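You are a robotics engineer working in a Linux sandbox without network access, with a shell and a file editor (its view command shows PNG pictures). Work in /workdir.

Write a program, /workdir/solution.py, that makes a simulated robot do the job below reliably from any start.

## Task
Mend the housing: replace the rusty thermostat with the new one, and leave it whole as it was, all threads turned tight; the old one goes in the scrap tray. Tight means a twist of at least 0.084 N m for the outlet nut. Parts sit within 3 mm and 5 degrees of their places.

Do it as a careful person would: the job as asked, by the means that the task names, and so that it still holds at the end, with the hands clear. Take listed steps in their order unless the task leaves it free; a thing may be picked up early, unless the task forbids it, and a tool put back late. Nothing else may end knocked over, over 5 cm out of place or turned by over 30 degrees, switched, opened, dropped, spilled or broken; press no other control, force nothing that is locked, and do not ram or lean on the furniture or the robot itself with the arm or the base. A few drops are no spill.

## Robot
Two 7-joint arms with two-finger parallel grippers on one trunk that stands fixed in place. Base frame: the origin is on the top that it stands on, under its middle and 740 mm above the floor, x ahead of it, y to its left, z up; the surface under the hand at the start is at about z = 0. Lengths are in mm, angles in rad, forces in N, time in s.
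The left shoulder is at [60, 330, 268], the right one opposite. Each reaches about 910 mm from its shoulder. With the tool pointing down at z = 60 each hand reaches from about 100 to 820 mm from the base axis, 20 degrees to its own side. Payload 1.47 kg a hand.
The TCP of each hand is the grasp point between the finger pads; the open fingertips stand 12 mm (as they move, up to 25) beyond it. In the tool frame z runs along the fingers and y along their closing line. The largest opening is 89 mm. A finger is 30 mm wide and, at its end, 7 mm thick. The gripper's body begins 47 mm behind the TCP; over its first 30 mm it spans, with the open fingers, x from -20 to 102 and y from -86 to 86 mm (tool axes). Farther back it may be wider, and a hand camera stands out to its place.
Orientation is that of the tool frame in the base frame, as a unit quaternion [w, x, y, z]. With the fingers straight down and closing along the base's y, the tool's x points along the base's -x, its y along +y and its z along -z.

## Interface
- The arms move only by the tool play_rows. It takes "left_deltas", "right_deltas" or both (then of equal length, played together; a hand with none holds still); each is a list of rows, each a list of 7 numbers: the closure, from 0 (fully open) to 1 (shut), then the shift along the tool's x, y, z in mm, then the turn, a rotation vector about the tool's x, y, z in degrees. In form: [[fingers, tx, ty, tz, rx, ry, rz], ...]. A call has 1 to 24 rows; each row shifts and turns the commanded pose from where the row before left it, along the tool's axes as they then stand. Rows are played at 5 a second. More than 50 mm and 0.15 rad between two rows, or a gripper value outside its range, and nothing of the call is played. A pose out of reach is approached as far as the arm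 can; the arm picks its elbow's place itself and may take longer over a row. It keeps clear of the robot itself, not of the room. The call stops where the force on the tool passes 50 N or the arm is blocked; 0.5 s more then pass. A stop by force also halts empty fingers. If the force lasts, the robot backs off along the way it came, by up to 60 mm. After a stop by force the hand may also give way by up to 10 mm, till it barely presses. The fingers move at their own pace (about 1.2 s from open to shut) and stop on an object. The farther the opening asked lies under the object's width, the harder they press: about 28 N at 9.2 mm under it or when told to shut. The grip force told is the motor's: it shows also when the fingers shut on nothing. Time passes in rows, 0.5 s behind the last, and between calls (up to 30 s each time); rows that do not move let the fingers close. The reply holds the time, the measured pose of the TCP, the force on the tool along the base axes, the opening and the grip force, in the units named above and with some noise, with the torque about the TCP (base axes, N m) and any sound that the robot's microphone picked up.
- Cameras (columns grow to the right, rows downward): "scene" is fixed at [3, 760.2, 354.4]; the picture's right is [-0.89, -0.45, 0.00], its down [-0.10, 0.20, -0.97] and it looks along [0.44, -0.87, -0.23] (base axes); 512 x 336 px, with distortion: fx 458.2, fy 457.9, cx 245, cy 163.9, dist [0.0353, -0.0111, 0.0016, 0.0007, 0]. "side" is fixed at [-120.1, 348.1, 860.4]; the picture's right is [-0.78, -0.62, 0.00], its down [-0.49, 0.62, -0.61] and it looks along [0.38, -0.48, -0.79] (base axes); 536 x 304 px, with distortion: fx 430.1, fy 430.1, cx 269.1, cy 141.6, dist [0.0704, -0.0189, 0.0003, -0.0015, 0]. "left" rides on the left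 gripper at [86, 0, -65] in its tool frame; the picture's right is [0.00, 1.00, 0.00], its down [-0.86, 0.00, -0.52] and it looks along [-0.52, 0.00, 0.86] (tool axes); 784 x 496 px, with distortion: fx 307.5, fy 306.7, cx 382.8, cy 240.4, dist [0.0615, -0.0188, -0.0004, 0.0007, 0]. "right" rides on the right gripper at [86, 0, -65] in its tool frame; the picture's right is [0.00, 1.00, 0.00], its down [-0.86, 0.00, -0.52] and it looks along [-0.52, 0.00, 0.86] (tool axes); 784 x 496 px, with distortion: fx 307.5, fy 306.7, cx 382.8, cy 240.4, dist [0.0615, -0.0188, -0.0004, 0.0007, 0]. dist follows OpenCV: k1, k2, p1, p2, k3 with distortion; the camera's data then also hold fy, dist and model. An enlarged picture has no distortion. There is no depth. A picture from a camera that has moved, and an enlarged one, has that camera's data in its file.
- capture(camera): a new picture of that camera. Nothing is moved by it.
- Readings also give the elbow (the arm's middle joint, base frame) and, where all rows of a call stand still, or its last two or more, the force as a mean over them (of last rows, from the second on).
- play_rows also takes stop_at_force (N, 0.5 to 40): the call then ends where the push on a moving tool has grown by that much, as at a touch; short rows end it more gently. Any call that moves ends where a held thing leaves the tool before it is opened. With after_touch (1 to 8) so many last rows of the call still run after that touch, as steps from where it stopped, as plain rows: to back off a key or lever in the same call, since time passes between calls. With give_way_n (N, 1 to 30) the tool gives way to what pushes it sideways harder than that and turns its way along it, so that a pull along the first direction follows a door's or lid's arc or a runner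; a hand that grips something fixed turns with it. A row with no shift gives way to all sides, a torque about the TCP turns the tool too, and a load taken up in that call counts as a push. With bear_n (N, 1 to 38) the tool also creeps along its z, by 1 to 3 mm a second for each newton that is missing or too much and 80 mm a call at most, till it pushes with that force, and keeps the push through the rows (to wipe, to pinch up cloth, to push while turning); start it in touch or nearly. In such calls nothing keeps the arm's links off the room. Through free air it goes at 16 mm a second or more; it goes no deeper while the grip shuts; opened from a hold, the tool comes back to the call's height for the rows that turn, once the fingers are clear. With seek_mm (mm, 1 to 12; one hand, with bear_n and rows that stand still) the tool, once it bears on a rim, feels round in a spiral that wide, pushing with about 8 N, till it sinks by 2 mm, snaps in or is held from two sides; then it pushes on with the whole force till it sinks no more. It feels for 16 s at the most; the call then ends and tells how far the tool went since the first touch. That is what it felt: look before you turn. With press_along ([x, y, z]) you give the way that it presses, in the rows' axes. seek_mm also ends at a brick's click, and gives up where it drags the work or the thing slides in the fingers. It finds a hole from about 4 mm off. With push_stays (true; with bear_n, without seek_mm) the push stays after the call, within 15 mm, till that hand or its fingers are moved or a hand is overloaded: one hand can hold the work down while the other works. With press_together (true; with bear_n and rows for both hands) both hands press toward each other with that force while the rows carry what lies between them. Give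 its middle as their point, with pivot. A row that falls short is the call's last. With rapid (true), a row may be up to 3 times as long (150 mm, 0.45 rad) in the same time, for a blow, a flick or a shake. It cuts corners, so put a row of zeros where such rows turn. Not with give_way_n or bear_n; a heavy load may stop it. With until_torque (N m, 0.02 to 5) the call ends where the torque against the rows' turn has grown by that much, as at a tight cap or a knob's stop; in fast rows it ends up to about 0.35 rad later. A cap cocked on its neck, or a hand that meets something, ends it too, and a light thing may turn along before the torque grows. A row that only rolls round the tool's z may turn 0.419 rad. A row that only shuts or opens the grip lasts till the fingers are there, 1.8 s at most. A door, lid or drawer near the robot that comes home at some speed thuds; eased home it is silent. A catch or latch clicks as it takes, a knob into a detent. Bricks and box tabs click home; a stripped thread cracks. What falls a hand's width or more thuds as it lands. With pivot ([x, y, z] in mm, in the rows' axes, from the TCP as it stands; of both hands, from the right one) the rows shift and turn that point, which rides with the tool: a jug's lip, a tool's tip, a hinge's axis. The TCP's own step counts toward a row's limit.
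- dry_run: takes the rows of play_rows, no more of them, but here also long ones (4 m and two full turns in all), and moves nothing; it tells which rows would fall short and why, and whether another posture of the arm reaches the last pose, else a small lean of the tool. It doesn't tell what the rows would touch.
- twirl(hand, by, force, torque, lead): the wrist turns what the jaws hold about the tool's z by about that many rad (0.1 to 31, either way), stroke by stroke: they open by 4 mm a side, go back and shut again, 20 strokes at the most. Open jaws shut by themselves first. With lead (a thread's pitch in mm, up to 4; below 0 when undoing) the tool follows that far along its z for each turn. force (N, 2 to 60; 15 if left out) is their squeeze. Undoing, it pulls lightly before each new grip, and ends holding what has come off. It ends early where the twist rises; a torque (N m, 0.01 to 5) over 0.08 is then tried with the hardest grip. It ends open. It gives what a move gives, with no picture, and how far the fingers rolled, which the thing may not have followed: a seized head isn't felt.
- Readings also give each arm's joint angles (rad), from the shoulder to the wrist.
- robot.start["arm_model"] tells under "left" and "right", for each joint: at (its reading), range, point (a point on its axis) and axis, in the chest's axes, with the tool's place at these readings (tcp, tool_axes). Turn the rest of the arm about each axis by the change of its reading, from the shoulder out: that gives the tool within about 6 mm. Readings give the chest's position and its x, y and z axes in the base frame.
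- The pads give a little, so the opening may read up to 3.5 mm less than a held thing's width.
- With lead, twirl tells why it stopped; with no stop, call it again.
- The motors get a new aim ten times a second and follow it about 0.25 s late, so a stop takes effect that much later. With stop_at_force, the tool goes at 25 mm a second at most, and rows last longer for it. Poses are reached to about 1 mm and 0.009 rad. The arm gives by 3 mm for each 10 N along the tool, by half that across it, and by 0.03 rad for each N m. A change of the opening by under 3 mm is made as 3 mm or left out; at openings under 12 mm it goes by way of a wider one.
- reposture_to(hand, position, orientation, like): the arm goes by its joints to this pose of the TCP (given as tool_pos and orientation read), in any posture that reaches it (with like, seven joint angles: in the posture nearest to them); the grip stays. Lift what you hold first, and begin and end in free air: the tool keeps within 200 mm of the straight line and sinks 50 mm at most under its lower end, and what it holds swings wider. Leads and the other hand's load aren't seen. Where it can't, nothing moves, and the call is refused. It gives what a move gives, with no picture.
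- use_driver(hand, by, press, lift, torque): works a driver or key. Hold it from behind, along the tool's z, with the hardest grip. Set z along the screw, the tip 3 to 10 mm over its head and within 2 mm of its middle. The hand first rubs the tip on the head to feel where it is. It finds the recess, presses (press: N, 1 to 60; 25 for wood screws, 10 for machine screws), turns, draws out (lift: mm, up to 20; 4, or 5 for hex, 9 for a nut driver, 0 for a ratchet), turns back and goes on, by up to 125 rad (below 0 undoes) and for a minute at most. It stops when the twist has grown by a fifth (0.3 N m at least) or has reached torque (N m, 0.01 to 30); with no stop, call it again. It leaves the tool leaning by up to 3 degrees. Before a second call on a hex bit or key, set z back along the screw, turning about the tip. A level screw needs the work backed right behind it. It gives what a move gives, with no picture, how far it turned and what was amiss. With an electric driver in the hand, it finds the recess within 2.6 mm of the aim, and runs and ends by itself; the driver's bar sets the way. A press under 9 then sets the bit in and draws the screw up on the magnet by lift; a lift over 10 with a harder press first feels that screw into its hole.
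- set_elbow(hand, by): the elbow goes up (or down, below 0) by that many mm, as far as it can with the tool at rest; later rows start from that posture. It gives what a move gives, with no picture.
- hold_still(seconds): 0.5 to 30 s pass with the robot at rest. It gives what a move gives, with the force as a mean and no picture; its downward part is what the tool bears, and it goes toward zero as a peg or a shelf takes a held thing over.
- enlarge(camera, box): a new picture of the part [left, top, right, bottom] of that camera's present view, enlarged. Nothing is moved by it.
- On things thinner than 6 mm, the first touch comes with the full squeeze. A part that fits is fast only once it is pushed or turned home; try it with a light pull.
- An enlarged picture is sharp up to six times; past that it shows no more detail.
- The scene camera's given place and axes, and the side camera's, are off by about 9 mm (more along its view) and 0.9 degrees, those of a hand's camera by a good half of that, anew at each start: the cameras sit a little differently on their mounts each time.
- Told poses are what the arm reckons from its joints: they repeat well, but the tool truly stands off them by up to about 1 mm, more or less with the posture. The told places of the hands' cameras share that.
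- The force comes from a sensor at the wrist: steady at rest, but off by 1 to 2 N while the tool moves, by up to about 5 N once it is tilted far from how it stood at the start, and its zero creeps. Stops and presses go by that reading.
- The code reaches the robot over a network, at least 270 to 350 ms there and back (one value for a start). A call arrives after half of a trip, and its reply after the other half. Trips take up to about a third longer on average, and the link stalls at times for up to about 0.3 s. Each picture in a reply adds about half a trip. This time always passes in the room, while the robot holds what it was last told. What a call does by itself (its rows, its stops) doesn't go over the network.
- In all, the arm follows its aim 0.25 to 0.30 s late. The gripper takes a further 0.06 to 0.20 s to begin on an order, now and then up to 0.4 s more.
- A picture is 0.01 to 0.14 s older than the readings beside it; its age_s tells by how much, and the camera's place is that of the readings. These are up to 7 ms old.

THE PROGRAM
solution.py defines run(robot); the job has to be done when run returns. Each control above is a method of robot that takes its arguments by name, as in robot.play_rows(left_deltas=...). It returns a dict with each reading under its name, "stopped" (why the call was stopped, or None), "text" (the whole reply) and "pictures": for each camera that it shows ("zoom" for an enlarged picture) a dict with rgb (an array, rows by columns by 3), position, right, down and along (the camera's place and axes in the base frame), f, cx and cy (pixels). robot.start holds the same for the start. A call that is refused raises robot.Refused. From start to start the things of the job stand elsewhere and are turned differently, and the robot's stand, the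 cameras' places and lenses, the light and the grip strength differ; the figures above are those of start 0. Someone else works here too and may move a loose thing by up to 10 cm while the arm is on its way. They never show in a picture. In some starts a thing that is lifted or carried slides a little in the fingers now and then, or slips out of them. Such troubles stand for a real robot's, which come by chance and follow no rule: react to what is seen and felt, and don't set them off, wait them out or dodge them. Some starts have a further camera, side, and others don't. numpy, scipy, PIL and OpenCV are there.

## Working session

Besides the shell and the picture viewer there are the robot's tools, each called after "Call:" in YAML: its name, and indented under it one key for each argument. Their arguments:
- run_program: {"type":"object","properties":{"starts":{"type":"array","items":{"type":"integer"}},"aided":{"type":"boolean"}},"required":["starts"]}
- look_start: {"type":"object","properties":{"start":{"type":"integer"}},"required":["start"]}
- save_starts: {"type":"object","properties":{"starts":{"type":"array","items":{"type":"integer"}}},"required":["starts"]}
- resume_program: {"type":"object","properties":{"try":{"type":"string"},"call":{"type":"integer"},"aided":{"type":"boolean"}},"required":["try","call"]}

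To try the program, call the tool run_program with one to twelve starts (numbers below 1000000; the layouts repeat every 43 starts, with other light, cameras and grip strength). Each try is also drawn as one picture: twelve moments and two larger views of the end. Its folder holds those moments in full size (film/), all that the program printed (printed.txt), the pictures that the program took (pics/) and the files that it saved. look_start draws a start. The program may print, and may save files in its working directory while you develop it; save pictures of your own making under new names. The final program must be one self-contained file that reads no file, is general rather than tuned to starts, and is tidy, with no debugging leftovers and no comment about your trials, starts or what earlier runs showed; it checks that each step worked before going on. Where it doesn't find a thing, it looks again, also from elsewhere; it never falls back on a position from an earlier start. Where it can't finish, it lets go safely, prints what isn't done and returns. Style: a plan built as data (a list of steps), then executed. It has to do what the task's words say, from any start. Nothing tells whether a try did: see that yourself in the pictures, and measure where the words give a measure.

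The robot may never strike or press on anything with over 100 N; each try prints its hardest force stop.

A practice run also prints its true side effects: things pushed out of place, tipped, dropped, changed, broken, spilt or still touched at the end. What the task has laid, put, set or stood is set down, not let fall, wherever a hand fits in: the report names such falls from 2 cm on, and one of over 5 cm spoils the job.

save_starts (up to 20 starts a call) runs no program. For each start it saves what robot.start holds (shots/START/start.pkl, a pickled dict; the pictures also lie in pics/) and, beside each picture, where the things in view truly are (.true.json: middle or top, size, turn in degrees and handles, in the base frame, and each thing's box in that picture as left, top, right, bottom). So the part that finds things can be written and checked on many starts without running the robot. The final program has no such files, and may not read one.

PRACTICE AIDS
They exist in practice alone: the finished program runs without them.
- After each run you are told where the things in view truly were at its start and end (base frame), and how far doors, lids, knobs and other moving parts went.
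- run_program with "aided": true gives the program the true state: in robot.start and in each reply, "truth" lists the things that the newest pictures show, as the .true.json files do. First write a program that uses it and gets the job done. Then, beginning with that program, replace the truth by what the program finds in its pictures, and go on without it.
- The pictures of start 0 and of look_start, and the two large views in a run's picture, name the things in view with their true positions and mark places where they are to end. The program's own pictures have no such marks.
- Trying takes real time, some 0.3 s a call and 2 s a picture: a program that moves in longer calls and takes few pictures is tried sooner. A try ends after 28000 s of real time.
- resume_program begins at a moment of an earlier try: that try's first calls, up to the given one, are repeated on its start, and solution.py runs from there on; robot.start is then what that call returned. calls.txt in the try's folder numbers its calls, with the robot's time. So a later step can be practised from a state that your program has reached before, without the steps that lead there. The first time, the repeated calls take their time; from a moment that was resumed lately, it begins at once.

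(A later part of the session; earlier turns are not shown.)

Call:
run_program:
  starts: [215,217,220,223,226,229,232,235,238,241,244,246]
  aided: true

```text
start 215: the program ran to its end; ended at 1048 s after 409 calls; force stops 0; side effects: none; picture: runs/042_start215/film.png
truly, at the start (base frame, mm): new thermostat middle [312.0, 175.0, 21.0], turned -51.0 degrees; outlet gasket middle [218.0, 50.0, 64.0], turned -90.0 degrees; water outlet middle [246.0, 50.0, 102.0], turned -90.0 degrees; outlet nut middle [230.0, 99.0, 90.0], turned -90.0 degrees; outlet nut middle [230.0, 1.0, 90.0], turned -90.0 degrees; scrap tray top [260.0, -270.0, 4.0], turned -90.0 degrees; thermostat leaflet middle [511.0, 109.0, 133.0], turned -94.0 degrees; spares board middle [240.0, 340.0, 17.0], turned -90.0 degrees; thermostat housing middle [226.0, 50.0, 49.0], turned -90.0 degrees; scrap tray middle [260.0, -270.0, 15.0], turned -90.0 degrees
truly, at the end (base frame, mm): new thermostat middle [230.0, 49.0, 56.0], turned -94.0 degrees; outlet gasket middle [218.0, 49.0, 64.0], turned -93.0 degrees; water outlet middle [245.0, 48.0, 101.0], turned -93.0 degrees; outlet nut middle [232.0, 98.0, 90.0], turned -54.0 degrees; outlet nut middle [227.0, 0.0, 90.0], turned -112.0 degrees; rusty thermostat middle [244.0, -256.0, 25.0], turned -73.0 degrees; scrap tray top [260.0, -270.0, 4.0], turned -90.0 degrees; thermostat housing middle [225.0, 49.0, 49.0], turned -93.0 degrees; thermostat leaflet middle [511.0, 109.0, 133.0], turned -94.0 degrees; spares board middle [240.0, 340.0, 17.0], turned -90.0 degrees; scrap tray middle [260.0, -270.0, 15.0], turned -90.0 degrees
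SLIDE new thermostat [ 0.21  0.26 -5.84] [-0.05  0.4   1.42]
setback (put the gasket back): the gasket has slipped out of the fingers
setback (screw on the first nut): the first nut has slipped out of the fingers
setback (screw on the first nut): the first nut is nowhere to be seen
END 1048.2 409 pics 93 cpu 107.661342892

start 217: the program ran to its end; ended at 1324 s after 701 calls; force stops 0; side effects: none; picture: runs/042_start217/film.png
truly, at the start (base frame, mm): new thermostat middle [338.0, -23.0, 21.0], turned 39.0 degrees; outlet gasket middle [500.0, 18.0, 64.0], turned 0.0 degrees; water outlet middle [500.0, 46.0, 102.0], turned 0.0 degrees; outlet nut middle [451.0, 30.0, 90.0], turned 0.0 degrees; outlet nut middle [549.0, 30.0, 90.0], turned 0.0 degrees; scrap tray top [820.0, 60.0, 4.0], turned 0.0 degrees; thermostat housing middle [500.0, 26.0, 49.0], turned 0.0 degrees; thermostat leaflet middle [564.0, 279.0, 133.0], turned 1.0 degrees; spares board middle [210.0, 40.0, 17.0], turned 0.0 degrees
truly, at the end (base frame, mm): new thermostat middle [497.0, 30.0, 56.0], turned -2.0 degrees; outlet gasket middle [500.0, 8.0, 64.0], turned 13.0 degrees; water outlet middle [496.0, -135.0, 37.0], turned 0.0 degrees; outlet nut middle [356.0, 70.0, 5.0], turned -149.0 degrees; outlet nut middle [610.0, -75.0, 5.0], turned 164.0 degrees; rusty thermostat middle [788.0, 25.0, 25.0], turned 27.0 degrees; scrap tray top [820.0, 60.0, 4.0], turned 0.0 degrees; thermostat housing middle [497.0, 26.0, 49.0], turned 0.0 degrees; spares board middle [210.0, 40.0, 17.0], turned 0.0 degrees; thermostat leaflet middle [564.0, 279.0, 133.0], turned 1.0 degrees
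setback (put the outlet back): the outlet does not go onto its seat
setback (put the outlet back): the outlet does not go onto its seat
setback (put the outlet back): the outlet does not go onto its seat
NOT DONE: put the outlet back; screw on the first nut; screw on the second nut; check that the first nut is still tight
END 1323.5 701 pics 206 cpu 165.095458165

start 220: the program ran to its end; ended at 1446 s after 489 calls; force stops 0; side effects: none; picture: runs/042_start220/film.png
truly, at the start (base frame, mm): new thermostat middle [197.0, 202.0, 21.0], turned -133.0 degrees; outlet gasket middle [218.0, 50.0, 64.0], turned -90.0 degrees; water outlet middle [246.0, 50.0, 102.0], turned -90.0 degrees; outlet nut middle [230.0, 99.0, 90.0], turned -90.0 degrees; outlet nut middle [230.0, 1.0, 90.0], turned -90.0 degrees; scrap tray top [260.0, -270.0, 4.0], turned -90.0 degrees; thermostat leaflet middle [516.0, -18.0, 133.0], turned -83.0 degrees; thermostat housing middle [226.0, 50.0, 49.0], turned -90.0 degrees; spares board middle [240.0, 340.0, 17.0], turned -90.0 degrees; scrap tray middle [260.0, -270.0, 15.0], turned -90.0 degrees
truly, at the end (base frame, mm): new thermostat middle [231.0, 50.0, 56.0], turned -90.0 degrees; outlet gasket middle [218.0, 51.0, 64.0], turned -90.0 degrees; water outlet middle [247.0, 51.0, 102.0], turned -90.0 degrees; outlet nut middle [442.0, 227.0, 7.0], turned -102.0 degrees; outlet nut middle [345.0, 241.0, 5.0], turned 89.0 degrees; rusty thermostat middle [244.0, -253.0, 25.0], turned -72.0 degrees; scrap tray top [260.0, -270.0, 4.0], turned -90.0 degrees; thermostat housing middle [226.0, 51.0, 49.0], turned -90.0 degrees; spares board middle [240.0, 340.0, 17.0], turned -90.0 degrees
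setback (screw on the first nut): the first nut is nowhere to be seen
setback (screw on the first nut): the first nut is nowhere to be seen
setback (screw on the first nut): the first nut is nowhere to be seen
NOT DONE: screw on the first nut; screw on the second nut; check that the first nut is still tight
END 1445.9 489 pics 139 cpu 406.706249188

start 223: the program ran to its end; ended at 1581 s after 460 calls; force stops 0; side effects: none; picture: runs/042_start223/film.png
truly, at the start (base frame, mm): new thermostat middle [250.0, 198.0, 21.0], turned 170.0 degrees; outlet gasket middle [218.0, 50.0, 64.0], turned -90.0 degrees; water outlet middle [246.0, 50.0, 102.0], turned -90.0 degrees; outlet nut middle [230.0, 99.0, 90.0], turned -90.0 degrees; outlet nut middle [230.0, 1.0, 90.0], turned -90.0 degrees; scrap tray top [260.0, -270.0, 4.0], turned -90.0 degrees; thermostat leaflet middle [499.0, 1.0, 133.0], turned -89.0 degrees; spares board middle [240.0, 340.0, 17.0], turned -90.0 degrees; thermostat housing middle [226.0, 50.0, 49.0], turned -90.0 degrees; scrap tray middle [260.0, -270.0, 15.0], turned -90.0 degrees
truly, at the end (base frame, mm): new thermostat middle [362.0, -42.0, 23.0], turned 125.0 degrees; outlet gasket middle [176.0, -119.0, 2.0], turned 91.0 degrees; water outlet middle [310.0, -134.0, 37.0], turned 22.0 degrees; outlet nut middle [334.0, 145.0, 5.0], turned 166.0 degrees; outlet nut middle [335.0, 240.0, 5.0], turned 178.0 degrees; rusty thermostat middle [244.0, -255.0, 25.0], turned -72.0 degrees; scrap tray top [260.0, -270.0, 4.0], turned -90.0 degrees; thermostat housing middle [227.0, 51.0, 49.0], turned -90.0 degrees; spares board middle [240.0, 340.0, 17.0], turned -90.0 degrees; thermostat leaflet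 middle [499.0, 1.0, 133.0], turned -89.0 degrees
setback (seat the new thermostat): the new thermostat is nowhere to be seen
setback (seat the new thermostat): the new thermostat is nowhere to be seen
setback (seat the new thermostat): the new thermostat is nowhere to be seen
NOT DONE: seat the new thermostat; put the gasket back; put the outlet back; screw on the first nut; screw on the second
END 1581.0 460 pics 142 cpu 595.757549303

start 226: the program ran to its end; ended at 986 s after 404 calls; force stops 0; side effects: none; picture: runs/042_start226/film.png
truly, at the start (base frame, mm): new thermostat middle [225.0, 202.0, 21.0], turned -11.0 degrees; outlet gasket middle [218.0, 50.0, 64.0], turned -90.0 degrees; water outlet middle [246.0, 50.0, 102.0], turned -90.0 degrees; outlet nut middle [230.0, 99.0, 90.0], turned -90.0 degrees; outlet nut middle [230.0, 1.0, 90.0], turned -90.0 degrees; scrap tray top [260.0, -270.0, 4.0], turned -90.0 degrees; thermostat leaflet middle [487.0, 62.0, 133.0], turned -86.0 degrees; thermostat housing middle [226.0, 50.0, 49.0], turned -90.0 degrees; scrap tray middle [260.0, -270.0, 15.0], turned -90.0 degrees; spares board middle [240.0, 340.0, 17.0], turned -90.0 degrees
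truly, at the end (base frame, mm): new thermostat middle [229.0, 50.0, 56.0], turned -92.0 degrees; outlet gasket middle [217.0, 50.0, 64.0], turned -92.0 degrees; water outlet middle [245.0, 50.0, 101.0], turned -91.0 degrees; outlet nut middle [230.0, 99.0, 90.0], turned 65.0 degrees; outlet nut middle [227.0, 1.0, 90.0], turned -54.0 degrees; rusty thermostat middle [245.0, -256.0, 25.0], turned -75.0 degrees; scrap tray top [260.0, -270.0, 4.0], turned -90.0 degrees; thermostat housing middle [225.0, 50.0, 49.0], turned -92.0 degrees; thermostat leaflet middle [487.0, 62.0, 133.0], turned -86.0 degrees; spares board middle [240.0, 340.0, 17.0], turned -90.0 degrees; scrap tray middle [260.0, -270.0, 15.0], turned -90.0 degrees
setback (put the gasket back): the gasket has slipped out of the fingers
setback (put the outlet back): the left arm was stopped: stopped in row 5 (left hand): the held thing left the tool; the
setback (put the outlet back): the outlet has slipped out of the fingers
setback (screw on the first nut): the first nut has slipped out of the fingers
END 986.2 404 pics 87 cpu 76.678694925

start 229: the program ran to its end; ended at 1041 s after 431 calls; force stops 0; side effects: stat old was dropped, not set down; picture: runs/042_start229/film.png
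truly, at the start (base frame, mm): new thermostat middle [358.0, 128.0, 21.0], turned 87.0 degrees; outlet gasket middle [218.0, 50.0, 64.0], turned -90.0 degrees; water outlet middle [246.0, 50.0, 102.0], turned -90.0 degrees; outlet nut middle [230.0, 99.0, 90.0], turned -90.0 degrees; outlet nut middle [230.0, 1.0, 90.0], turned -90.0 degrees; scrap tray top [260.0, -270.0, 4.0], turned -90.0 degrees; thermostat leaflet middle [531.0, 143.0, 133.0], turned -86.0 degrees; scrap tray middle [260.0, -270.0, 15.0], turned -90.0 degrees; thermostat housing middle [226.0, 50.0, 49.0], turned -90.0 degrees; spares board middle [240.0, 340.0, 17.0], turned -90.0 degrees
truly, at the end (base frame, mm): new thermostat middle [229.0, 50.0, 56.0], turned 88.0 degrees; outlet gasket middle [216.0, 50.0, 64.0], turned -91.0 degrees; water outlet middle [244.0, 49.0, 101.0], turned -91.0 degrees; outlet nut middle [230.0, 98.0, 90.0], turned -117.0 degrees; rusty thermostat middle [244.0, -230.0, 25.0], turned -74.0 degrees; scrap tray top [260.0, -270.0, 4.0], turned -90.0 degrees; thermostat housing middle [225.0, 50.0, 49.0], turned -91.0 degrees; thermostat leaflet middle [531.0, 143.0, 133.0], turned -86.0 degrees; spares board middle [240.0, 340.0, 17.0], turned -90.0 degrees; scrap tray middle [260.0, -270.0, 15.0], turned -90.0 degrees
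setback (take off the gasket): the gasket has slipped out of the fingers
setback (put the rusty thermostat in the scrap tray): the rusty thermostat has slipped out of the fingers
setback (put the outlet back): the outlet has slipped out of the fingers
END 1041.1 431 pics 92 cpu 102.291511921

start 232: the program ran to its end; ended at 1000 s after 384 calls; force stops 0; side effects: none; picture: runs/042_start232/film.png
truly, at the start (base frame, mm): new thermostat middle [330.0, -67.0, 21.0], turned -162.0 degrees; outlet gasket middle [450.0, 18.0, 64.0], turned 0.0 degrees; water outlet middle [450.0, 46.0, 102.0], turned 0.0 degrees; outlet nut middle [401.0, 30.0, 90.0], turned 0.0 degrees; outlet nut middle [499.0, 30.0, 90.0], turned 0.0 degrees; scrap tray top [770.0, 60.0, 4.0], turned 0.0 degrees; thermostat leaflet middle [547.0, 298.0, 133.0], turned -9.0 degrees; thermostat housing middle [450.0, 26.0, 49.0], turned 0.0 degrees; spares board middle [160.0, 40.0, 17.0], turned 0.0 degrees
truly, at the end (base frame, mm): new thermostat middle [450.0, 28.0, 56.0], turned -180.0 degrees; outlet gasket middle [451.0, 17.0, 64.0], turned 0.0 degrees; water outlet middle [451.0, 45.0, 102.0], turned 0.0 degrees; outlet nut middle [586.0, -36.0, 5.0], turned 102.0 degrees; outlet nut middle [301.0, 30.0, 5.0], turned -135.0 degrees; rusty thermostat middle [745.0, 35.0, 25.0], turned 28.0 degrees; scrap tray top [770.0, 60.0, 4.0], turned 0.0 degrees; thermostat housing middle [450.0, 25.0, 49.0], turned 0.0 degrees; scrap tray middle [770.0, 60.0, 15.0], turned 0.0 degrees; thermostat leaflet middle [547.0, 298.0, 133.0], turned -9.0 degrees
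setback (screw on the first nut): the first nut is not where it was
setback (screw on the first nut): the first nut is not where it was
setback (screw on the first nut): the first nut is not where it was
NOT DONE: screw on the first nut; screw on the second nut; check that the first nut is still tight
END 999.5 384 pics 111 cpu 177.723452972

start 235: the program ran to its end; ended at 1653 s after 524 calls; force stops 0; side effects: none; picture: runs/042_start235/film.png
truly, at the start (base frame, mm): new thermostat middle [461.0, -125.0, 22.0], turned 21.0 degrees; outlet gasket middle [550.0, 18.0, 64.0], turned 0.0 degrees; water outlet middle [550.0, 46.0, 102.0], turned 0.0 degrees; outlet nut middle [501.0, 30.0, 90.0], turned 0.0 degrees; outlet nut middle [599.0, 30.0, 90.0], turned 0.0 degrees; scrap tray top [870.0, 60.0, 4.0], turned 0.0 degrees; spares board middle [365.0, -90.0, 17.0], turned -1.0 degrees; thermostat housing middle [550.0, 26.0, 49.0], turned 0.0 degrees; thermostat leaflet middle [660.0, 304.0, 133.0], turned 10.0 degrees
truly, at the end (base frame, mm): new thermostat middle [483.0, 125.0, 20.0], turned 97.0 degrees; outlet gasket middle [380.0, 63.0, 2.0], turned 0.0 degrees; water outlet middle [551.0, -154.0, 37.0], turned 105.0 degrees; outlet nut middle [456.0, -205.0, 5.0], turned -166.0 degrees; outlet nut middle [466.0, -75.0, 5.0], turned -1.0 degrees; rusty thermostat middle [839.0, 27.0, 25.0], turned -155.0 degrees; scrap tray top [870.0, 60.0, 4.0], turned 0.0 degrees; thermostat housing middle [550.0, 26.0, 49.0], turned 0.0 degrees; thermostat leaflet middle [660.0, 305.0, 133.0], turned 9.0 degrees; spares board middle [365.0, -90.0, 17.0], turned -1.0 degrees
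setback (seat the new thermostat): the new thermostat is nowhere to be seen
setback (seat the new thermostat): the new thermostat is nowhere to be seen
setback (seat the new thermostat): the new thermostat is nowhere to be seen
STOPPED HERE 524
END 1652.5 524 pics 150 cpu 563.303684878

start 238: the program ran to its end; ended at 846 s after 344 calls; force stops 0; side effects: none; picture: runs/042_start238/film.png
truly, at the start (base frame, mm): new thermostat middle [300.0, 83.0, 21.0], turned 117.0 degrees; outlet gasket middle [450.0, 18.0, 64.0], turned 0.0 degrees; water outlet middle [450.0, 46.0, 102.0], turned 0.0 degrees; outlet nut middle [401.0, 30.0, 90.0], turned 0.0 degrees; outlet nut middle [499.0, 30.0, 90.0], turned 0.0 degrees; scrap tray top [770.0, 60.0, 4.0], turned 0.0 degrees; thermostat leaflet middle [386.0, 307.0, 133.0], turned -4.0 degrees; thermostat housing middle [450.0, 26.0, 49.0], turned 0.0 degrees; spares board middle [160.0, 40.0, 17.0], turned 0.0 degrees
truly, at the end (base frame, mm): new thermostat middle [449.0, 28.0, 56.0], turned -8.0 degrees; outlet gasket middle [449.0, 16.0, 64.0], turned -3.0 degrees; water outlet middle [450.0, 44.0, 101.0], turned -2.0 degrees; outlet nut middle [400.0, 31.0, 90.0], turned 89.0 degrees; outlet nut middle [498.0, 27.0, 90.0], turned 32.0 degrees; rusty thermostat middle [745.0, 35.0, 25.0], turned 28.0 degrees; scrap tray top [770.0, 60.0, 4.0], turned 0.0 degrees; thermostat housing middle [449.0, 25.0, 49.0], turned -2.0 degrees; thermostat leaflet middle [386.0, 307.0, 133.0], turned -4.0 degrees; spares board middle [160.0, 40.0, 17.0], turned 0.0 degrees; scrap tray middle [770.0, 60.0, 15.0], turned 0.0 degrees
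setback (take off the outlet): the outlet has slipped out of the fingers
setback (take off the gasket): the gasket has slipped out of the fingers
setback (seat the new thermostat): the new thermostat has slipped out of the fingers
END 845.7 344 pics 75 cpu 69.907978238

start 241: the program ran to its end; ended at 1308 s after 486 calls; force stops 0; side effects: none; picture: runs/042_start241/film.png
truly, at the start (base frame, mm): new thermostat middle [325.0, 88.0, 21.0], turned 39.0 degrees; outlet gasket middle [450.0, 18.0, 64.0], turned 0.0 degrees; water outlet middle [450.0, 46.0, 102.0], turned 0.0 degrees; outlet nut middle [401.0, 30.0, 90.0], turned 0.0 degrees; outlet nut middle [499.0, 30.0, 90.0], turned 0.0 degrees; scrap tray top [770.0, 60.0, 4.0], turned 0.0 degrees; thermostat leaflet middle [466.0, 312.0, 133.0], turned -10.0 degrees; thermostat housing middle [450.0, 26.0, 49.0], turned 0.0 degrees; spares board middle [160.0, 40.0, 17.0], turned 0.0 degrees
truly, at the end (base frame, mm): new thermostat middle [449.0, 29.0, 56.0], turned -1.0 degrees; outlet gasket middle [450.0, 16.0, 64.0], turned 0.0 degrees; water outlet middle [450.0, 44.0, 101.0], turned 0.0 degrees; outlet nut middle [401.0, 29.0, 90.0], turned 33.0 degrees; outlet nut middle [499.0, 28.0, 90.0], turned 102.0 degrees; rusty thermostat middle [745.0, 36.0, 25.0], turned 28.0 degrees; scrap tray top [770.0, 60.0, 4.0], turned 0.0 degrees; thermostat housing middle [450.0, 25.0, 49.0], turned 0.0 degrees; thermostat leaflet middle [466.0, 312.0, 133.0], turned -10.0 degrees; spares board middle [160.0, 40.0, 17.0], turned 0.0 degrees; scrap tray middle [770.0, 60.0, 15.0], turned 0.0 degrees
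setback (take off the outlet): the outlet has slipped out of the fingers
setback (take off the outlet): the outlet has slipped out of the fingers
setback (take off the gasket): the gasket has slipped out of the fingers
setback (screw on the second nut): the second nut has slipped out of the fingers
END 1308.0 486 pics 113 cpu 209.243625712

start 244: the program ran to its end; ended at 1651 s after 667 calls; force stops 0; side effects: stat nut is still touched; picture: runs/042_start244/film.png
truly, at the start (base frame, mm): new thermostat middle [391.0, 212.0, 21.0], turned 77.0 degrees; outlet gasket middle [218.0, 50.0, 64.0], turned -90.0 degrees; water outlet middle [246.0, 50.0, 102.0], turned -90.0 degrees; outlet nut middle [230.0, 99.0, 90.0], turned -90.0 degrees; outlet nut middle [230.0, 1.0, 90.0], turned -90.0 degrees; scrap tray top [260.0, -270.0, 4.0], turned -90.0 degrees; thermostat leaflet middle [539.0, 2.0, 133.0], turned -91.0 degrees; spares board middle [240.0, 340.0, 17.0], turned -90.0 degrees; thermostat housing middle [226.0, 50.0, 49.0], turned -90.0 degrees; scrap tray middle [260.0, -270.0, 15.0], turned -90.0 degrees
truly, at the end (base frame, mm): new thermostat middle [391.0, 212.0, 21.0], turned 77.0 degrees; outlet gasket middle [218.0, 50.0, 64.0], turned -90.0 degrees; water outlet middle [246.0, 50.0, 102.0], turned -90.0 degrees; outlet nut middle [297.0, 186.0, 30.0], turned 70.0 degrees; outlet nut middle [230.0, 1.0, 90.0], turned -90.0 degrees; scrap tray top [260.0, -270.0, 4.0], turned -90.0 degrees; thermostat housing middle [226.0, 50.0, 49.0], turned -90.0 degrees; spares board middle [240.0, 340.0, 17.0], turned -90.0 degrees; thermostat leaflet middle [539.0, 2.0, 133.0], turned -91.0 degrees
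setback (take off the first nut): the first nut is not where it was
SLIDE first nut [ 0.11  0.13 -2.68] [-0.4  -0.1   0.18]
setback (take off the first nut): the first nut won't stand
STOPPED HERE 667
END 1650.8 667 pics 136 cpu 407.675541583

start 246: the program ran to its end; ended at 1305 s after 519 calls; force stops 0; side effects: none; picture: runs/042_start246/film.png
truly, at the start (base frame, mm): new thermostat middle [263.0, 97.0, 22.0], turned -63.0 degrees; outlet gasket middle [450.0, 18.0, 64.0], turned 0.0 degrees; water outlet middle [450.0, 46.0, 102.0], turned 0.0 degrees; outlet nut middle [401.0, 30.0, 90.0], turned 0.0 degrees; outlet nut middle [499.0, 30.0, 90.0], turned 0.0 degrees; scrap tray top [770.0, 60.0, 4.0], turned 0.0 degrees; thermostat leaflet middle [485.0, 303.0, 133.0], turned -8.0 degrees; thermostat housing middle [450.0, 26.0, 49.0], turned 0.0 degrees; spares board middle [149.0, 121.0, 17.0], turned 17.0 degrees
truly, at the end (base frame, mm): new thermostat middle [449.0, 31.0, 56.0], turned 1.0 degrees; outlet gasket middle [450.0, 19.0, 64.0], turned 1.0 degrees; water outlet middle [449.0, 46.0, 101.0], turned 0.0 degrees; outlet nut middle [400.0, 30.0, 90.0], turned 39.0 degrees; outlet nut middle [498.0, 31.0, 90.0], turned 40.0 degrees; rusty thermostat middle [745.0, 36.0, 25.0], turned 28.0 degrees; scrap tray top [770.0, 60.0, 4.0], turned 0.0 degrees; thermostat housing middle [449.0, 27.0, 49.0], turned 1.0 degrees; thermostat leaflet middle [485.0, 303.0, 133.0], turned -8.0 degrees; spares board middle [149.0, 121.0, 17.0], turned 17.0 degrees; scrap tray middle [770.0, 60.0, 15.0], turned 0.0 degrees
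setback (take off the outlet): the outlet has slipped out of the fingers
setback (take off the outlet): the outlet has slipped out of the fingers
SLIDE rusty thermostat [ 0.93  0.06 -3.11] [0.22 0.17 0.33]
setback (screw on the second nut): the second nut has slipped out of the fingers
END 1305.1 519 pics 117 cpu 203.158163601
```

```bash
cd /workdir; for s in 215 217 220 223 232 235 244; do echo "## $s"; grep -n -E "^setback|TESTDROP|^TODO|^twists|Error" runs/042_start$s/log.txt | cut -c1-150; done; cat ctx.sh; cat dv.py
```

```text
## 215
1:TODO {10, 12, 6}
242:TESTDROP outlet [310.0 -115.0 4.0 y15.1 t0.0]
388:TESTDROP gasket [230.2 48.4 122.1 y-89.9 t0.0]
389:setback (put the gasket back): the gasket has slipped out of the fingers
467:TESTDROP first nut [314.9 -32.9 148.1 y-25.8 t0.2]
468:setback (screw on the first nut): the first nut has slipped out of the fingers
602:setback (screw on the first nut): the first nut is nowhere to be seen
764:twists 0.187 w 13.3
877:twists 0.18 w 13.3
928:twists 0.24 w 13.3
## 217
1:TODO {9, 11, 13}
339:setback (seat the new thermostat): the right arm was stopped: stopped in row 5 (right hand): the held thing left the tool; the commanded pose is n
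342:TESTDROP new thermostat [500.5 30.3 69.1 y-179.7 t1.1]
343:setback (seat the new thermostat): the new thermostat has slipped out of the fingers
394:setback (put the gasket back): the gasket has slipped out of the fingers
450:TESTDROP outlet [499.6 30.0 102.7 y-0.4 t0.0]
451:setback (put the outlet back): the right arm was stopped: test drop
618:setback (put the outlet back): the outlet does not go onto its seat
768:setback (put the outlet back): the outlet does not go onto its seat
939:setback (put the outlet back): the outlet does not go onto its seat
1070:setback (put the outlet back): the outlet does not go onto its seat
1231:setback (put the outlet back): the outlet does not go onto its seat
1350:setback (put the outlet back): the outlet does not go onto its seat
1499:setback (put the outlet back): the outlet does not go onto its seat
## 220
1:TODO {9, 10, 12}
378:TESTDROP gasket [230.6 50.0 122.1 y-90.1 t0.1]
379:setback (put the gasket back): the gasket has slipped out of the fingers
551:TESTDROP first nut [233.2 102.1 148.2 y-82.0 t0.2]
552:setback (screw on the first nut): the first nut has slipped out of the fingers
699:setback (screw on the first nut): the first nut is nowhere to be seen
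858:setback (screw on the first nut): the first nut is nowhere to be seen
1016:setback (screw on the first nut): the first nut is nowhere to be seen
1152:setback (screw on the first nut): the first nut is nowhere to be seen
1288:setback (screw on the first nut): the first nut is nowhere to be seen
1423:setback (screw on the first nut): the first nut is nowhere to be seen
1581:setback (screw on the first nut): the first nut is nowhere to be seen
## 223
1:TODO {9, 11, 6}
224:TESTDROP outlet [310.0 -115.0 45.0 y14.9 t0.0]
225:setback (take off the outlet): the outlet has slipped out of the fingers
332:TESTDROP new thermostat [231.7 50.3 122.1 y89.9 t0.0]
333:setback (seat the new thermostat): the new thermostat has slipped out of the fingers
433:setback (seat the new thermostat): the new thermostat is nowhere to be seen
549:setback (seat the new thermostat): the new thermostat is nowhere to be seen
650:setback (seat the new thermostat): the new thermostat is nowhere to be seen
778:setback (seat the new thermostat): the new thermostat is nowhere to be seen
890:setback (seat the new thermostat): the new thermostat is nowhere to be seen
1013:setback (seat the new thermostat): the new thermostat is nowhere to be seen
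1124:setback (seat the new thermostat): the new thermostat is nowhere to be seen
## 232
1:TODO {9, 12, 13}
362:TESTDROP new thermostat [450.2 30.1 42.6 y-179.9 t0.1]
363:setback (seat the new thermostat): the right arm was stopped: test drop
365:setback (seat the new thermostat): the new thermostat has slipped out of the fingers
501:setback (screw on the first nut): the first nut is not where it was
573:setback (screw on the first nut): the first nut is not where it was
643:setback (screw on the first nut): the first nut is not where it was
713:setback (screw on the first nut): the first nut is not where it was
783:setback (screw on the first nut): the first nut is not where it was
853:setback (screw on the first nut): the first nut is not where it was
923:setback (screw on the first nut): the first nut is not where it was
993:setback (screw on the first nut): the first nut is not where it was
## 235
1:TODO {8, 9, 13}
356:TESTDROP rusty thermostat [645.0 28.2 122.0 y-171.6 t0.6]
357:setback (put the rusty thermostat in the scrap tray): the rusty thermostat has slipped out of the fingers
478:setback (put the rusty thermostat in the scrap tray): the rusty thermostat has slipped out of the fingers
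592:TESTDROP new thermostat [541.6 37.9 122.1 y-171.9 t0.1]
593:setback (seat the new thermostat): the new thermostat has slipped out of the fingers
684:setback (seat the new thermostat): the new thermostat is nowhere to be seen
771:setback (seat the new thermostat): the new thermostat is nowhere to be seen
879:setback (seat the new thermostat): the new thermostat is nowhere to be seen
976:setback (seat the new thermostat): the new thermostat is nowhere to be seen
1090:setback (seat the new thermostat): the new thermostat is nowhere to be seen
1193:setback (seat the new thermostat): the new thermostat is nowhere to be seen
## 244
1:TODO {9, 11, 4}
118:TESTDROP first nut [265.0 195.0 45.0 y153.8 t0.0]
119:setback (take off the first nut): the first nut has slipped out of the fingers
482:setback (take off the first nut): the first nut won't stand
842:setback (take off the first nut): the first nut won't stand
903:setback (take off the first nut): the first nut is not where it was
1269:setback (take off the first nut): the first nut won't stand
# usage: sh ctx.sh run start from to truth-regex
sed -n "$3,$4p" runs/$1_start$2/log.txt | K="$5" python3 -c "
import sys,re,os
for x in sys.stdin:
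    x=x.rstrip()
    if ' fit ' in x[:16] and not os.environ.get('FIT') or 'every row is in reach' in x: continue
    x=re.sub(r'<([a-z]+ [a-z]+) (\[[^>]*)>',lambda m:'<'+m[2].replace('.0','').replace(',','')+'>' if re.search(os.environ['K'],m[1]) else '',x)
    x=re.sub(r'told-cmd \[[^]]*\] | Tz \S+|err \[[^]]*\]|<travel|<go','',x); print(re.sub(' +',' ',x)[:200])"
from eng import *
import pickle
def campose(pic):
    T=np.eye(4); R=np.c_[pic['right'],pic['down'],pic['along']]; u,s,vt=np.linalg.svd(R); T[:3,:3]=u@vt; T[:3,3]=pic['position']; return T
CAM=np.eye(4); CAM[:3,:3]=np.c_[[0,1,0],[-.8565,0,-.5162],[-.5162,0,.8565]]; CAM[:3,3]=[86,0,-65]
def load(run,name,w=88.8):
    d=pickle.load(open(f'/workdir/runs/{run}/{name}.pkl','rb')); pic=d['pic']; T=campose(pic); st=d['st']; h=d.get('h')
    if h:
        w=st[h+'_gripper_width']; q=st[h+'_orientation']; tool=np.eye(4); tool[:3,:3]=Rotation.from_quat([*q[1:],q[0]]).as_matrix(); tool[:3,3]=st[h+'_tool_pos']
    else: tool=T@inverse(CAM)
    v=View(pic,T,fingers(w).at(tool)); v.told=T; v.tool=tool; v.truth=st.get('truth',[]); v.name=run+'/'+name; v.w=w
    return v
def draw(v,items,scale=2,box=None,screen=Model(),pad=30):
    L=[Lines(v,m,p,2,screen) for m,p in items]
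    px=np.concatenate([l.pixels for l in L])
    if box is None:
        if len(px)==0: box=[0,0,784,496]
        else:
            lo=np.maximum(px.min(0)-pad,0).astype(int); hi=np.minimum(px.max(0)+pad,v.size).astype(int); box=[*lo,*hi]
    x0,y0,x1,y1=box; scale=min(784/(x1-x0),600/(y1-y0))
    im=(255*(v.rgb[y0:y1,x0:x1]/255.)**0.75).astype(np.uint8)
    im=cv2.resize(im,None,fx=scale,fy=scale,interpolation=cv2.INTER_CUBIC)
    for l in L:
        if not len(l.pixels): continue
        o,c=l.matches()
        for p,oo,cc in zip(l.pixels,o,c):
            q=((p-[x0,y0]+0.5)*scale-0.5)*16
            cv2.circle(im,(int(q[0]),int(q[1])),16,(0,255,0) if cc>0.5 and abs(oo)<0.8 else (255,0,0),-1,cv2.LINE_AA,4)
    out=np.zeros((600,784,3),np.uint8); im=im[:600,:784]; out[:im.shape[0],:im.shape[1]]=im
    cv2.putText(out,getattr(v,'name',''),(5,18),0,0.6,(255,255,0),1)
    return out
def sheet(ims,nc=2,name='/tmp/o.png'):
    ims=list(ims)
    while len(ims)%nc: ims.append(ims[0]*0)
    im=np.vstack([np.hstack(ims[i:i+nc]) for i in range(0,len(ims),nc)])
    if im.shape[1]>1600: im=cv2.resize(im,None,fx=1600/im.shape[1],fy=1600/im.shape[1],interpolation=cv2.INTER_AREA)
    cv2.imwrite(name,im[...,::-1])
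def V(run,n):
    d=pickle.load(open(f'/workdir/runs/{run}/v{n}.pkl','rb')); pic=dict(d['pic']); pic['rgb']=cv2.imdecode(pic['rgb'],1)
    v=View(pic,d['pose'],fingers(d['w']).at(d['tool']),d['tool']); v.truth=d['truth']; v.name=f'{run}/{n}'; v.w=d["w"]; v.n=n; return v
def F(run): return pickle.load(open(f'/workdir/runs/{run}/fits.pkl','rb'))
def f(p): return f"[{p[0,3]:.1f} {p[1,3]:.1f} {p[2,3]:.1f} y{yaw_of(p):.1f} t{tilt_of(p):.1f}]"
np.set_printoptions(suppress=True, precision=2, linewidth=200)
```

```bash
cd /workdir; sh ctx.sh 042 217 365 470 'gasket' | cut -c1-170; echo; FIT=1 sh ctx.sh 042 232 440 520 'nut' | cut -c1-170
```

```text
 #177 look <[345 -167 2] -1 0> 
 488.0 #178 r move<grasp<put_on [344.2 -205.5 117.0 y-91.0 t0.0] F [0.0, -0.2, -0.4] w 32.8 q3,7 -10 -61
 490.9 #179 r feel<grasp<put_on [344.2 -205.6 67.0 y-91.0 t0.0] F [0.1, -0.2, -0.7] w 32.8 q3,7 -10 -62
 #180 look <[345 -167 2] -1 0> 
 492.8 #181 r feel<close_on<grasp<put_on [344.3 -205.5 59.1 y-91.0 t0.0] F [-0.1, -0.4, -0.4] w 32.8 q3,7 -10 -62
 495.9 #182 r feel<close_on<grasp<put_on [338.4 -203.1 27.2 y-92.0 t1.3] F [0.0, 0.0, 0.2] w 32.8 q3,7 -10 -63 stopped in row 10 (right hand): the force on the tool chang
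 496.9 #183 r move<close_on<grasp<put_on [338.4 -203.1 26.2 y-92.0 t1.3] F [-0.7, -0.7, 2.5] w 33.3 q3,7 -10 -63
 498.7 #184 r grip<close_on<grasp<put_on [338.4 -203.1 26.2 y-92.0 t1.3] F [-0.4, -0.9, 3.5] w 24.1 q3,7 -10 -64
 #185 look <[345 -167 2] -1 0> 
 501.1 #186 r feel<lift<put_on [338.4 -203.1 41.2 y-92.0 t1.3] F [0.1, -0.1, -0.7] w 24.1 q3,7 -10 -63
 506.1 #187 r move<insert<put_on [499.4 -20.4 148.8 y-90.3 t0.2] F [-0.1, -0.1, -0.9] w 24.1 q3,7 -3 -56
 507.2 #188 r feel<insert<put_on [499.4 -20.4 141.3 y-90.3 t0.2] F [-0.5, 0.0, -0.5] w 24.1 q3,7 -3 -56
 #189 look <[503 16 116] 1 1> 
 509.1 #190 r move<line_up<insert<put_on [499.4 -20.4 127.9 y-90.2 t0.2] F [-0.1, -0.2, -0.8] w 24.1 q3,7 -3 -55
 #191 look <[500 17 81] 2 30> 
 510.5 #192 r feel<insert<put_on [499.4 -20.4 128.2 y-90.2 t0.3] F [0.1, -0.3, -0.7] w 0.0 q3,7 -3 -55 stopped in row 1 (right hand): the held thing left the tool; the co
setback (put the gasket back): the gasket has slipped out of the fingers
 511.9 #193 r grip<free_hand<recover [499.4 -20.4 128.2 y-90.2 t0.3] F [0.0, -0.3, -0.6] w 12.0 q3,7 -3 -55
 516.0 #194 r feel<free_hand<recover [499.4 -20.5 188.2 y-90.2 t0.3] F [0.1, 0.1, -1.0] w 12.0 q3,7 -2 -55
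 517.9 #195 r move<look_from<locate [499.8 30.1 205.0 y-90.2 t0.0] F [0.0, 0.1, -0.6] w 12.0 q3,7 -0 -50
 #196 look <[500 17 81] 2 30> 
done: put the gasket back
=== STEP 11 put the outlet back after call 196 t 517.9 cpu 54
 533.5 #197 r move<look_from<locate [501.4 -149.4 205.0 y-90.2 t0.0] F [0.0, -0.3, -0.4] w 52.1 q3,7 -6 -68
 #198 look <[500 17 81] 2 30> 
 538.1 #199 r move<grasp<put_on [493.6 -151.5 156.0 y-165.6 t0.0] F [0.3, -0.3, -0.5] w 52.1 q3,7 -6 8
 540.9 #200 r feel<grasp<put_on [493.6 -151.5 106.0 y-165.6 t0.0] F [0.0, -0.1, -0.2] w 52.1 q3,7 -5 7
 #201 look <[500 17 81] 2 30> 
 542.8 #202 r feel<close_on<grasp<put_on [493.5 -151.6 98.1 y-165.5 t0.0] F [-0.2, -0.2, -0.6] w 52.1 q3,7 -5 6
 545.9 #203 r feel<close_on<grasp<put_on [493.5 -151.7 61.1 y-165.5 t0.0] F [0.0, -0.3, -0.3] w 52.1 q3,7 -8 5
 547.5 #204 r grip<close_on<grasp<put_on [493.5 -151.7 61.1 y-165.5 t0.0] F [0.0, -0.8, 0.2] w 31.9 q3,7 -8 5
 #205 look <[500 17 81] 2 30> 
 550.0 #206 r feel<lift<put_on [493.5 -151.7 76.1 y-165.5 t0.0] F [0.0, -0.1, -2.4] w 31.9 q3,7 -8 5
 554.9 #207 r move<insert<put_on [499.5 38.1 176.4 y89.5 t0.3] F [-0.1, -0.2, -2.3] w 31.9 q3,7 -8 128
 #208 look <[500 17 81] 2 30> 
 556.7 #209 r move<line_up<insert<put_on [499.2 37.7 163.1 y89.5 t0.3] F [0.2, -0.3, -1.7] w 31.9 q3,7 -8 128
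 #210 look <[501 17 81] 2 21> 
 558.7 #211 r move<line_up<insert<put_on [499.4 37.7 163.1 y89.5 t0.2] F [-0.8, 0.4, 0.1] w 31.9 q3,7 -8 128
 #212 look <[502 16 83] 1 19> 
 562.0 #213 r move<line_up<insert<put_on [499.4 37.8 163.0 y89.5 t0.3] F [3.4, 0.3, 0.6] w 31.6 q3,7 -8 128
 563.1 #214 r move<line_up<insert<put_on [499.4 37.8 163.0 y89.5 t0.3] F [3.3, 0.7, 0.6] w 31.6 q3,7 -8 128
TESTDROP outlet [499.6 30.0 102.7 y-0.4 t0.0]
setback (put the outlet back): the right arm was stopped: test drop
 565.4 #215 r feel<free_hand<recover [499.4 37.9 190.0 y89.5 t0.3] F [-0.1, -0.2, -2.7] w 31.1 q3,7 -8 129
 569.9 #217 r move<set_down<put_away [492.5 -152.1 155.3 y-165.5 t0.3] F [0.0, 0.0, -2.5] w 31.1 q3,7 -5 8
 572.8 #218 r feel<set_down<put_away [492.5 -152.2 105.3 y-165.5 t0.3] F [0.1, 0.3, -2.4] w 31.1 q3,7 -5 7
 #219 look <[499 18 81] 0 23> 
 574.5 #220 r move<set_down<put_away<free_hand<recover [492.5 -152.2 102.3 y-165.5 t0.2] F [-0.2, 0.2, -2.5] w 31.1 q3,7 -5 6
 577.1 #221 r feel<set_down<put_away<free_hand<recover [492.5 -152.1 80.3 y-165.5 t0.2] F [0.0, 0.0, -2.2] w 31.1 q3,7 -8 5 stopped in row 8 (right hand): the force on th
 578.6 #222 r grip<back_off<let_go<set_down<put_away [492.5 -152.1 80.3 y-165.5 t0.2] F [-0.2, -0.2, -0.3] w 51.5 q3,7 -8 5
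 580.1 #223 r move<back_off<let_go<set_down<put_away [492.5 -152.2 125.3 y-165.5 t0.2] F [0.1, 0.0, -0.7] w 51.5 q3,7 -8 6
 582.8 #224 r move<look_from<locate [499.5 30.0 205.0 y-165.5 t0.0] F [0.0, -0.1, -0.4] w 51.5 q3,7 0 24
 #225 look <[499 18 81] 0 23> 
 585.9 #226 r move<look_from<search [500.0 -150.0 205.0 y-165.1 t0.1] F [0.0, -0.1, -0.6] w 59.6 q3,7 -6 8
 #227 look <[499 18 81] 0 23> 

 569.1 #211 r move<grasp<put_on [476.9 -227.0 156.0 y-146.4 t0.0] F [0.1, -0.2, 0.2] w 52.1 q3,7 16 -20
 572.0 #212 r feel<grasp<put_on [476.9 -227.0 106.0 y-146.4 t0.0] F [-0.2, -0.2, 0.2] w 52.1 q3,7 15 -19
 #213 look <[585 -35 5] 123 0> <[301 30 5] -135 0> 
 fit outlet [483.8 -223.1 0.4 y123.6 t0.1] sup 0.88 moved [ 0.26 -0.52 -0.13]
 573.9 #214 r feel<close_on<grasp<put_on [477.2 -227.5 98.6 y-146.5 t0.0] F [0.1, -0.3, 0.8] w 52.1 q3,7 15 -19
 576.8 #215 r feel<close_on<grasp<put_on [477.2 -227.5 61.6 y-146.5 t0.0] F [-0.5, -0.2, 0.2] w 52.1 q3,7 15 -17
 578.6 #216 r grip<close_on<grasp<put_on [477.2 -227.5 61.6 y-146.5 t0.0] F [-0.1, -0.1, 0.5] w 31.9 q3,7 15 -17
 #217 look <[585 -35 5] 123 0> <[301 30 5] -135 0> 
 fit outlet [483.3 -222.8 0.3 y123.8 t0.2] sup 0.84 moved [-0.57 -0.34 -0.26]
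 580.9 #218 r feel<lift<put_on [477.2 -227.5 76.6 y-146.5 t0.0] F [-0.2, -0.3, -1.8] w 31.9 q3,7 15 -18
 586.5 #219 r move<insert<put_on [449.8 37.4 177.9 y90.2 t0.2] F [-0.4, 0.1, -1.5] w 31.9 q3,7 24 138
 #220 look <[585 -35 5] 123 0> <[301 30 5] -135 0> 
 fit outlet [450.9 30.3 117.1 y0.7 t0.2] sup 0.78 moved [-0.16 -0.13 -0.49]
 fit outlet [451.0 30.3 117.0 y0.7 t0.2] sup 0.77 moved [-0.14 -0.12 5.47]
 fit outlet [450.9 31.2 111.3 y0.7 t6.0] sup 0.47 moved [-0.22 0.77 5.68]
 fit model [450.0 30.3 0.7 y0.3 t0.2] sup 0.82 moved [-0.32 0.32 0.69]
 588.4 #221 r move<line_up<insert<put_on [449.7 37.9 165.0 y90.2 t0.3] F [-0.1, -0.4, -1.4] w 31.9 q3,7 24 139
 #222 look <[585 -35 5] 123 0> <[301 30 5] -135 0> 
 fit outlet [449.8 30.2 102.6 y0.0 t0.1] sup 0.79 moved [-0. -0.02 0.06]
 fit outlet [449.8 30.3 102.6 y0.1 t0.1] sup 0.78 moved [0.01 0.02 6.01]
 fit outlet [449.8 31.0 96.0 y0.3 t4.8] sup 0.42 moved [0.01 0.74 5.46]
 fit model [450.1 29.9 0.5 y0.2 t0.1] sup 0.80 moved [ 0.1 -0.39 0.51]
 590.4 #223 r move<line_up<insert<put_on [449.9 37.6 164.8 y90.2 t0.4] F [0.1, -0.3, -1.5] w 31.9 q3,7 24 139
 #224 look <[585 -35 5] 123 0> <[301 30 5] -135 0> 
 fit outlet [449.8 30.2 103.2 y0.1 t0.1] sup 0.79 moved [0. 0. 0.04]
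 fit outlet [449.9 30.2 103.2 y0.2 t0.1] sup 0.78 moved [0.02 0.03 5.98]
 fit outlet [449.8 31.1 96.5 y1.2 t5.4] sup 0.39 moved [-0.07 0.88 5.25]
 fit model [450.0 29.9 0.5 y0.2 t0.2] sup 0.79 moved [-0.11 -0.03 0.47]
 592.5 #225 r move<line_up<insert<put_on [449.7 37.5 164.8 y90.2 t0.3] F [0.1, -0.3, -1.5] w 31.9 q3,7 24 139
 #226 look <[585 -35 5] 123 0> <[301 30 5] -135 0> 
 fit outlet [449.8 30.2 103.1 y-0.0 t0.1] sup 0.78 moved [-0.02 0.04 -0.01]
 fit outlet [449.8 30.2 103.1 y-0.0 t0.1] sup 0.79 moved [-0.02 0.06 5.97]
 fit outlet [449.8 31.4 96.0 y1.1 t6.3] sup 0.41 moved [-0.04 1.23 4.92]
 fit model [450.1 29.9 0.5 y0.3 t0.0] sup 0.83 moved [ 0.1 -0.01 0.53]
 598.8 #227 r feel<insert<put_on [449.8 37.5 127.2 y90.1 t0.2] F [-0.5, 0.3, -1.2] w 31.9 q3,7 26 141 stopped in row 21 (right hand): the force on the tool changed by as 
 600.4 #228 r grip<back_off<let_go<put_on [449.8 37.5 127.2 y90.1 t0.2] F [-0.3, 0.4, 0.3] w 52.4 q3,7 26 141
 601.9 #229 r move<back_off<let_go<put_on [449.7 37.5 172.2 y90.1 t0.2] F [0.2, 0.1, 0.1] w 52.4 q3,7 26 139
 #230 look <[585 -35 5] 123 0> <[301 30 5] -135 0> 
 fit model [450.3 30.2 0.3 y0.3 t0.3] sup 0.70 moved [0.27 0.32 0.33]
 fit outlet [450.9 30.3 65.1 y0.1 t0.1] sup 0.72 moved [ 0.53 0.06 -0.21]
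done: put the outlet back
=== STEP 12 screw on the first nut after call 230 t 601.9 cpu 60
 605.2 #231 r move<look_from<locate [585.6 -33.7 205.0 y90.1 t0.0] F [0.3, -0.4, 0.7] w 24.3 q3,7 20 125
 #232 look <[585 -35 5] 123 0> <[301 30 5] -135 0> 
 fit model [585.3 -33.5 0.5 y22.0 t0.0] sup 0.57 moved [-0.06 0.36 0.17]
 fit model [710.8 -6.7 -0.4 y42.4 t0.0] sup 0.42 moved [-0.39 -1.17 -0.69]
 fit model [703.5 11.4 0.0 y18.6 t0.0] sup 0.36 moved [ 0.2 -0.06 0.02]
 610.0 #233 r move<grasp<put_on [585.4 -33.5 101.5 y172.0 t0.0] F [-0.1, 0.0, 0.8] w 24.3 q3,7 31 51
 611.3 #234 set_elbow {'hand': 'right', 'by': 150} -> {'tool_pos': [585.3, -33.4, 102.3], 'elbow': [261.0, -270.1, 478.9], 'wrist_torque': [0.06, 0.03, 0.0], 'gripper_wid
 614.2 #235 r feel<grasp<put_on [585.4 -33.5 51.5 y172.0 t0.0] F [-0.1, -0.1, 0.5] w 24.3 q3,7 21 48
 #236 look <[585 -35 5] 123 0> <[301 30 5] -135 0> 
 fit first nut [586.1 -34.6 0.3 y14.3 t0.0] sup 0.47 moved [ 0.78 -1.09 -0.06]
 fit first nut [585.9 -34.3 0.3 y42.5 t0.0] sup 0.54 moved [ 0.58 -0.87 -0.01]
 fit first nut [586.2 -34.3 0.3 y62.6 t0.0] sup 0.51 moved [ 0.83 -0.81 -0.09]
 616.4 #237 r feel<close_on<grasp<put_on<screw_on [585.9 -34.4 43.9 y-167.5 t0.1] F [0.4, -0.1, 0.4] w 24.3 q3,7 25 29
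 618.4 #238 r feel<close_on<grasp<put_on<screw_on [585.9 -34.3 26.9 y-167.5 t0.1] F [0.1, 0.3, 0.6] w 24.3 q3,7 24 30
 619.9 #239 r grip<close_on<grasp<put_on<screw_on [585.9 -34.3 26.9 y-167.5 t0.1] F [0.2, 0.3, 0.9] w 14.8 q3,7 24 30
 #240 look <[585 -36 5] 123 0> <[301 30 5] -135 0> 
 fit first nut [586.2 -34.1 0.4 y101.2 t0.0] sup 0.40 moved [-0.43 0.24 0.03]
 fit first nut [586.7 -33.9 0.4 y123.9 t0.0] sup 0.43 moved [0.11 0.37 0. ]
 fit first nut [586.5 -35.0 0.4 y135.0 t0.0] sup 0.42 moved [-0.14 -0.65 0.02]
setback (screw on the first nut): the first nut is not where it was
 622.1 #241 r grip<free_hand<recover [585.9 -34.3 26.9 y-167.5 t0.1] F [0.0, 0.3, 0.7] w 26.8 q3,7 24 30
 626.2 #242 r feel<free_hand<recover [585.9 -34.3 86.9 y-167.5 t0.1] F [0.0, 0.1, 0.3] w 26.8 q3,7 26 28
 628.8 #243 r move<look_from<locate [450.0 30.2 205.0 y-167.5 t0.1] F [0.0, -0.2, 0.5] w 26.8 q3,7 33 36
 #244 look <[585 -36 5] 123 0> <[301 30 5] -135 0> 
 fit model [450.4 30.5 0.3 y0.1 t0.2] sup 0.83 moved [0.39 0.23 0.31]
 fit model [450.4 30.5 0.3 y0.1 t0.2] sup 0.82 moved [0.1 0.02 0.32]
 fit first nut [401.7 30.3 83.1 y5.9 t0.0] sup 0.43 moved [ 0.06 0.08 -2.45]
 fit first nut [401.7 30.1 83.0 y13.9 t0.0] sup 0.41 moved [ 0.09 -0.15 -2.59]
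 fit first nut [401.7 30.2 83.2 y41.9 t0.0] sup 0.23 moved [ 0.08 -0.03 -2.36]
 fit first nut [401.6 30.3 89.7 y5.3 t0.0] sup 0.36 moved [-0.02 0.11 0.18]
 fit first nut [401.6 30.1 89.7 y11.4 t0.0] sup 0.37 moved [ 0.01 -0.12 0.2 ]
 fit first nut [401.6 30.5 89.5 y58.1 t0.0] sup 0.33 moved [-0.04 0.3 -0. ]
 fit first nut [401.6 30.3 91.7 y5.1 t0.0] sup 0.34 moved [ 0.05 0.1 -1.89]
 fit first nut [401.7 30.1 91.4 y11.8 t0.0] sup 0.35 moved [ 0.09 -0.12 -2.2 ]
 fit first nut [401.6 30.6 90.7 y57.4 t0.0] sup 0.31 moved [ 0.05 0.33 -2.88]
 632.7 #245 r move<look_from<search [586.6 -34.3 205.0 y-167.4 t0.0] F [-0.2, -0.4, 0.2] w 59.7 q3,7 28 25
 634.2 #246 set_elbow {'hand': 'right', 'by': 150} -> {'tool_pos': [587.2, -34.5, 205.9], 'elbow': [226.9, -256.9, 503.1], 'wrist_torque': [0.04, 0.01, 0.01], 'gripper_wi
 #247 look <[585 -36 5] 123 0> <[301 30 5] -135 0> 
 fit first nut [588.8 -33.0 14.1 y-52.9 t149.1] sup 0.70 moved [-0.02 -0.03 0.01]
```

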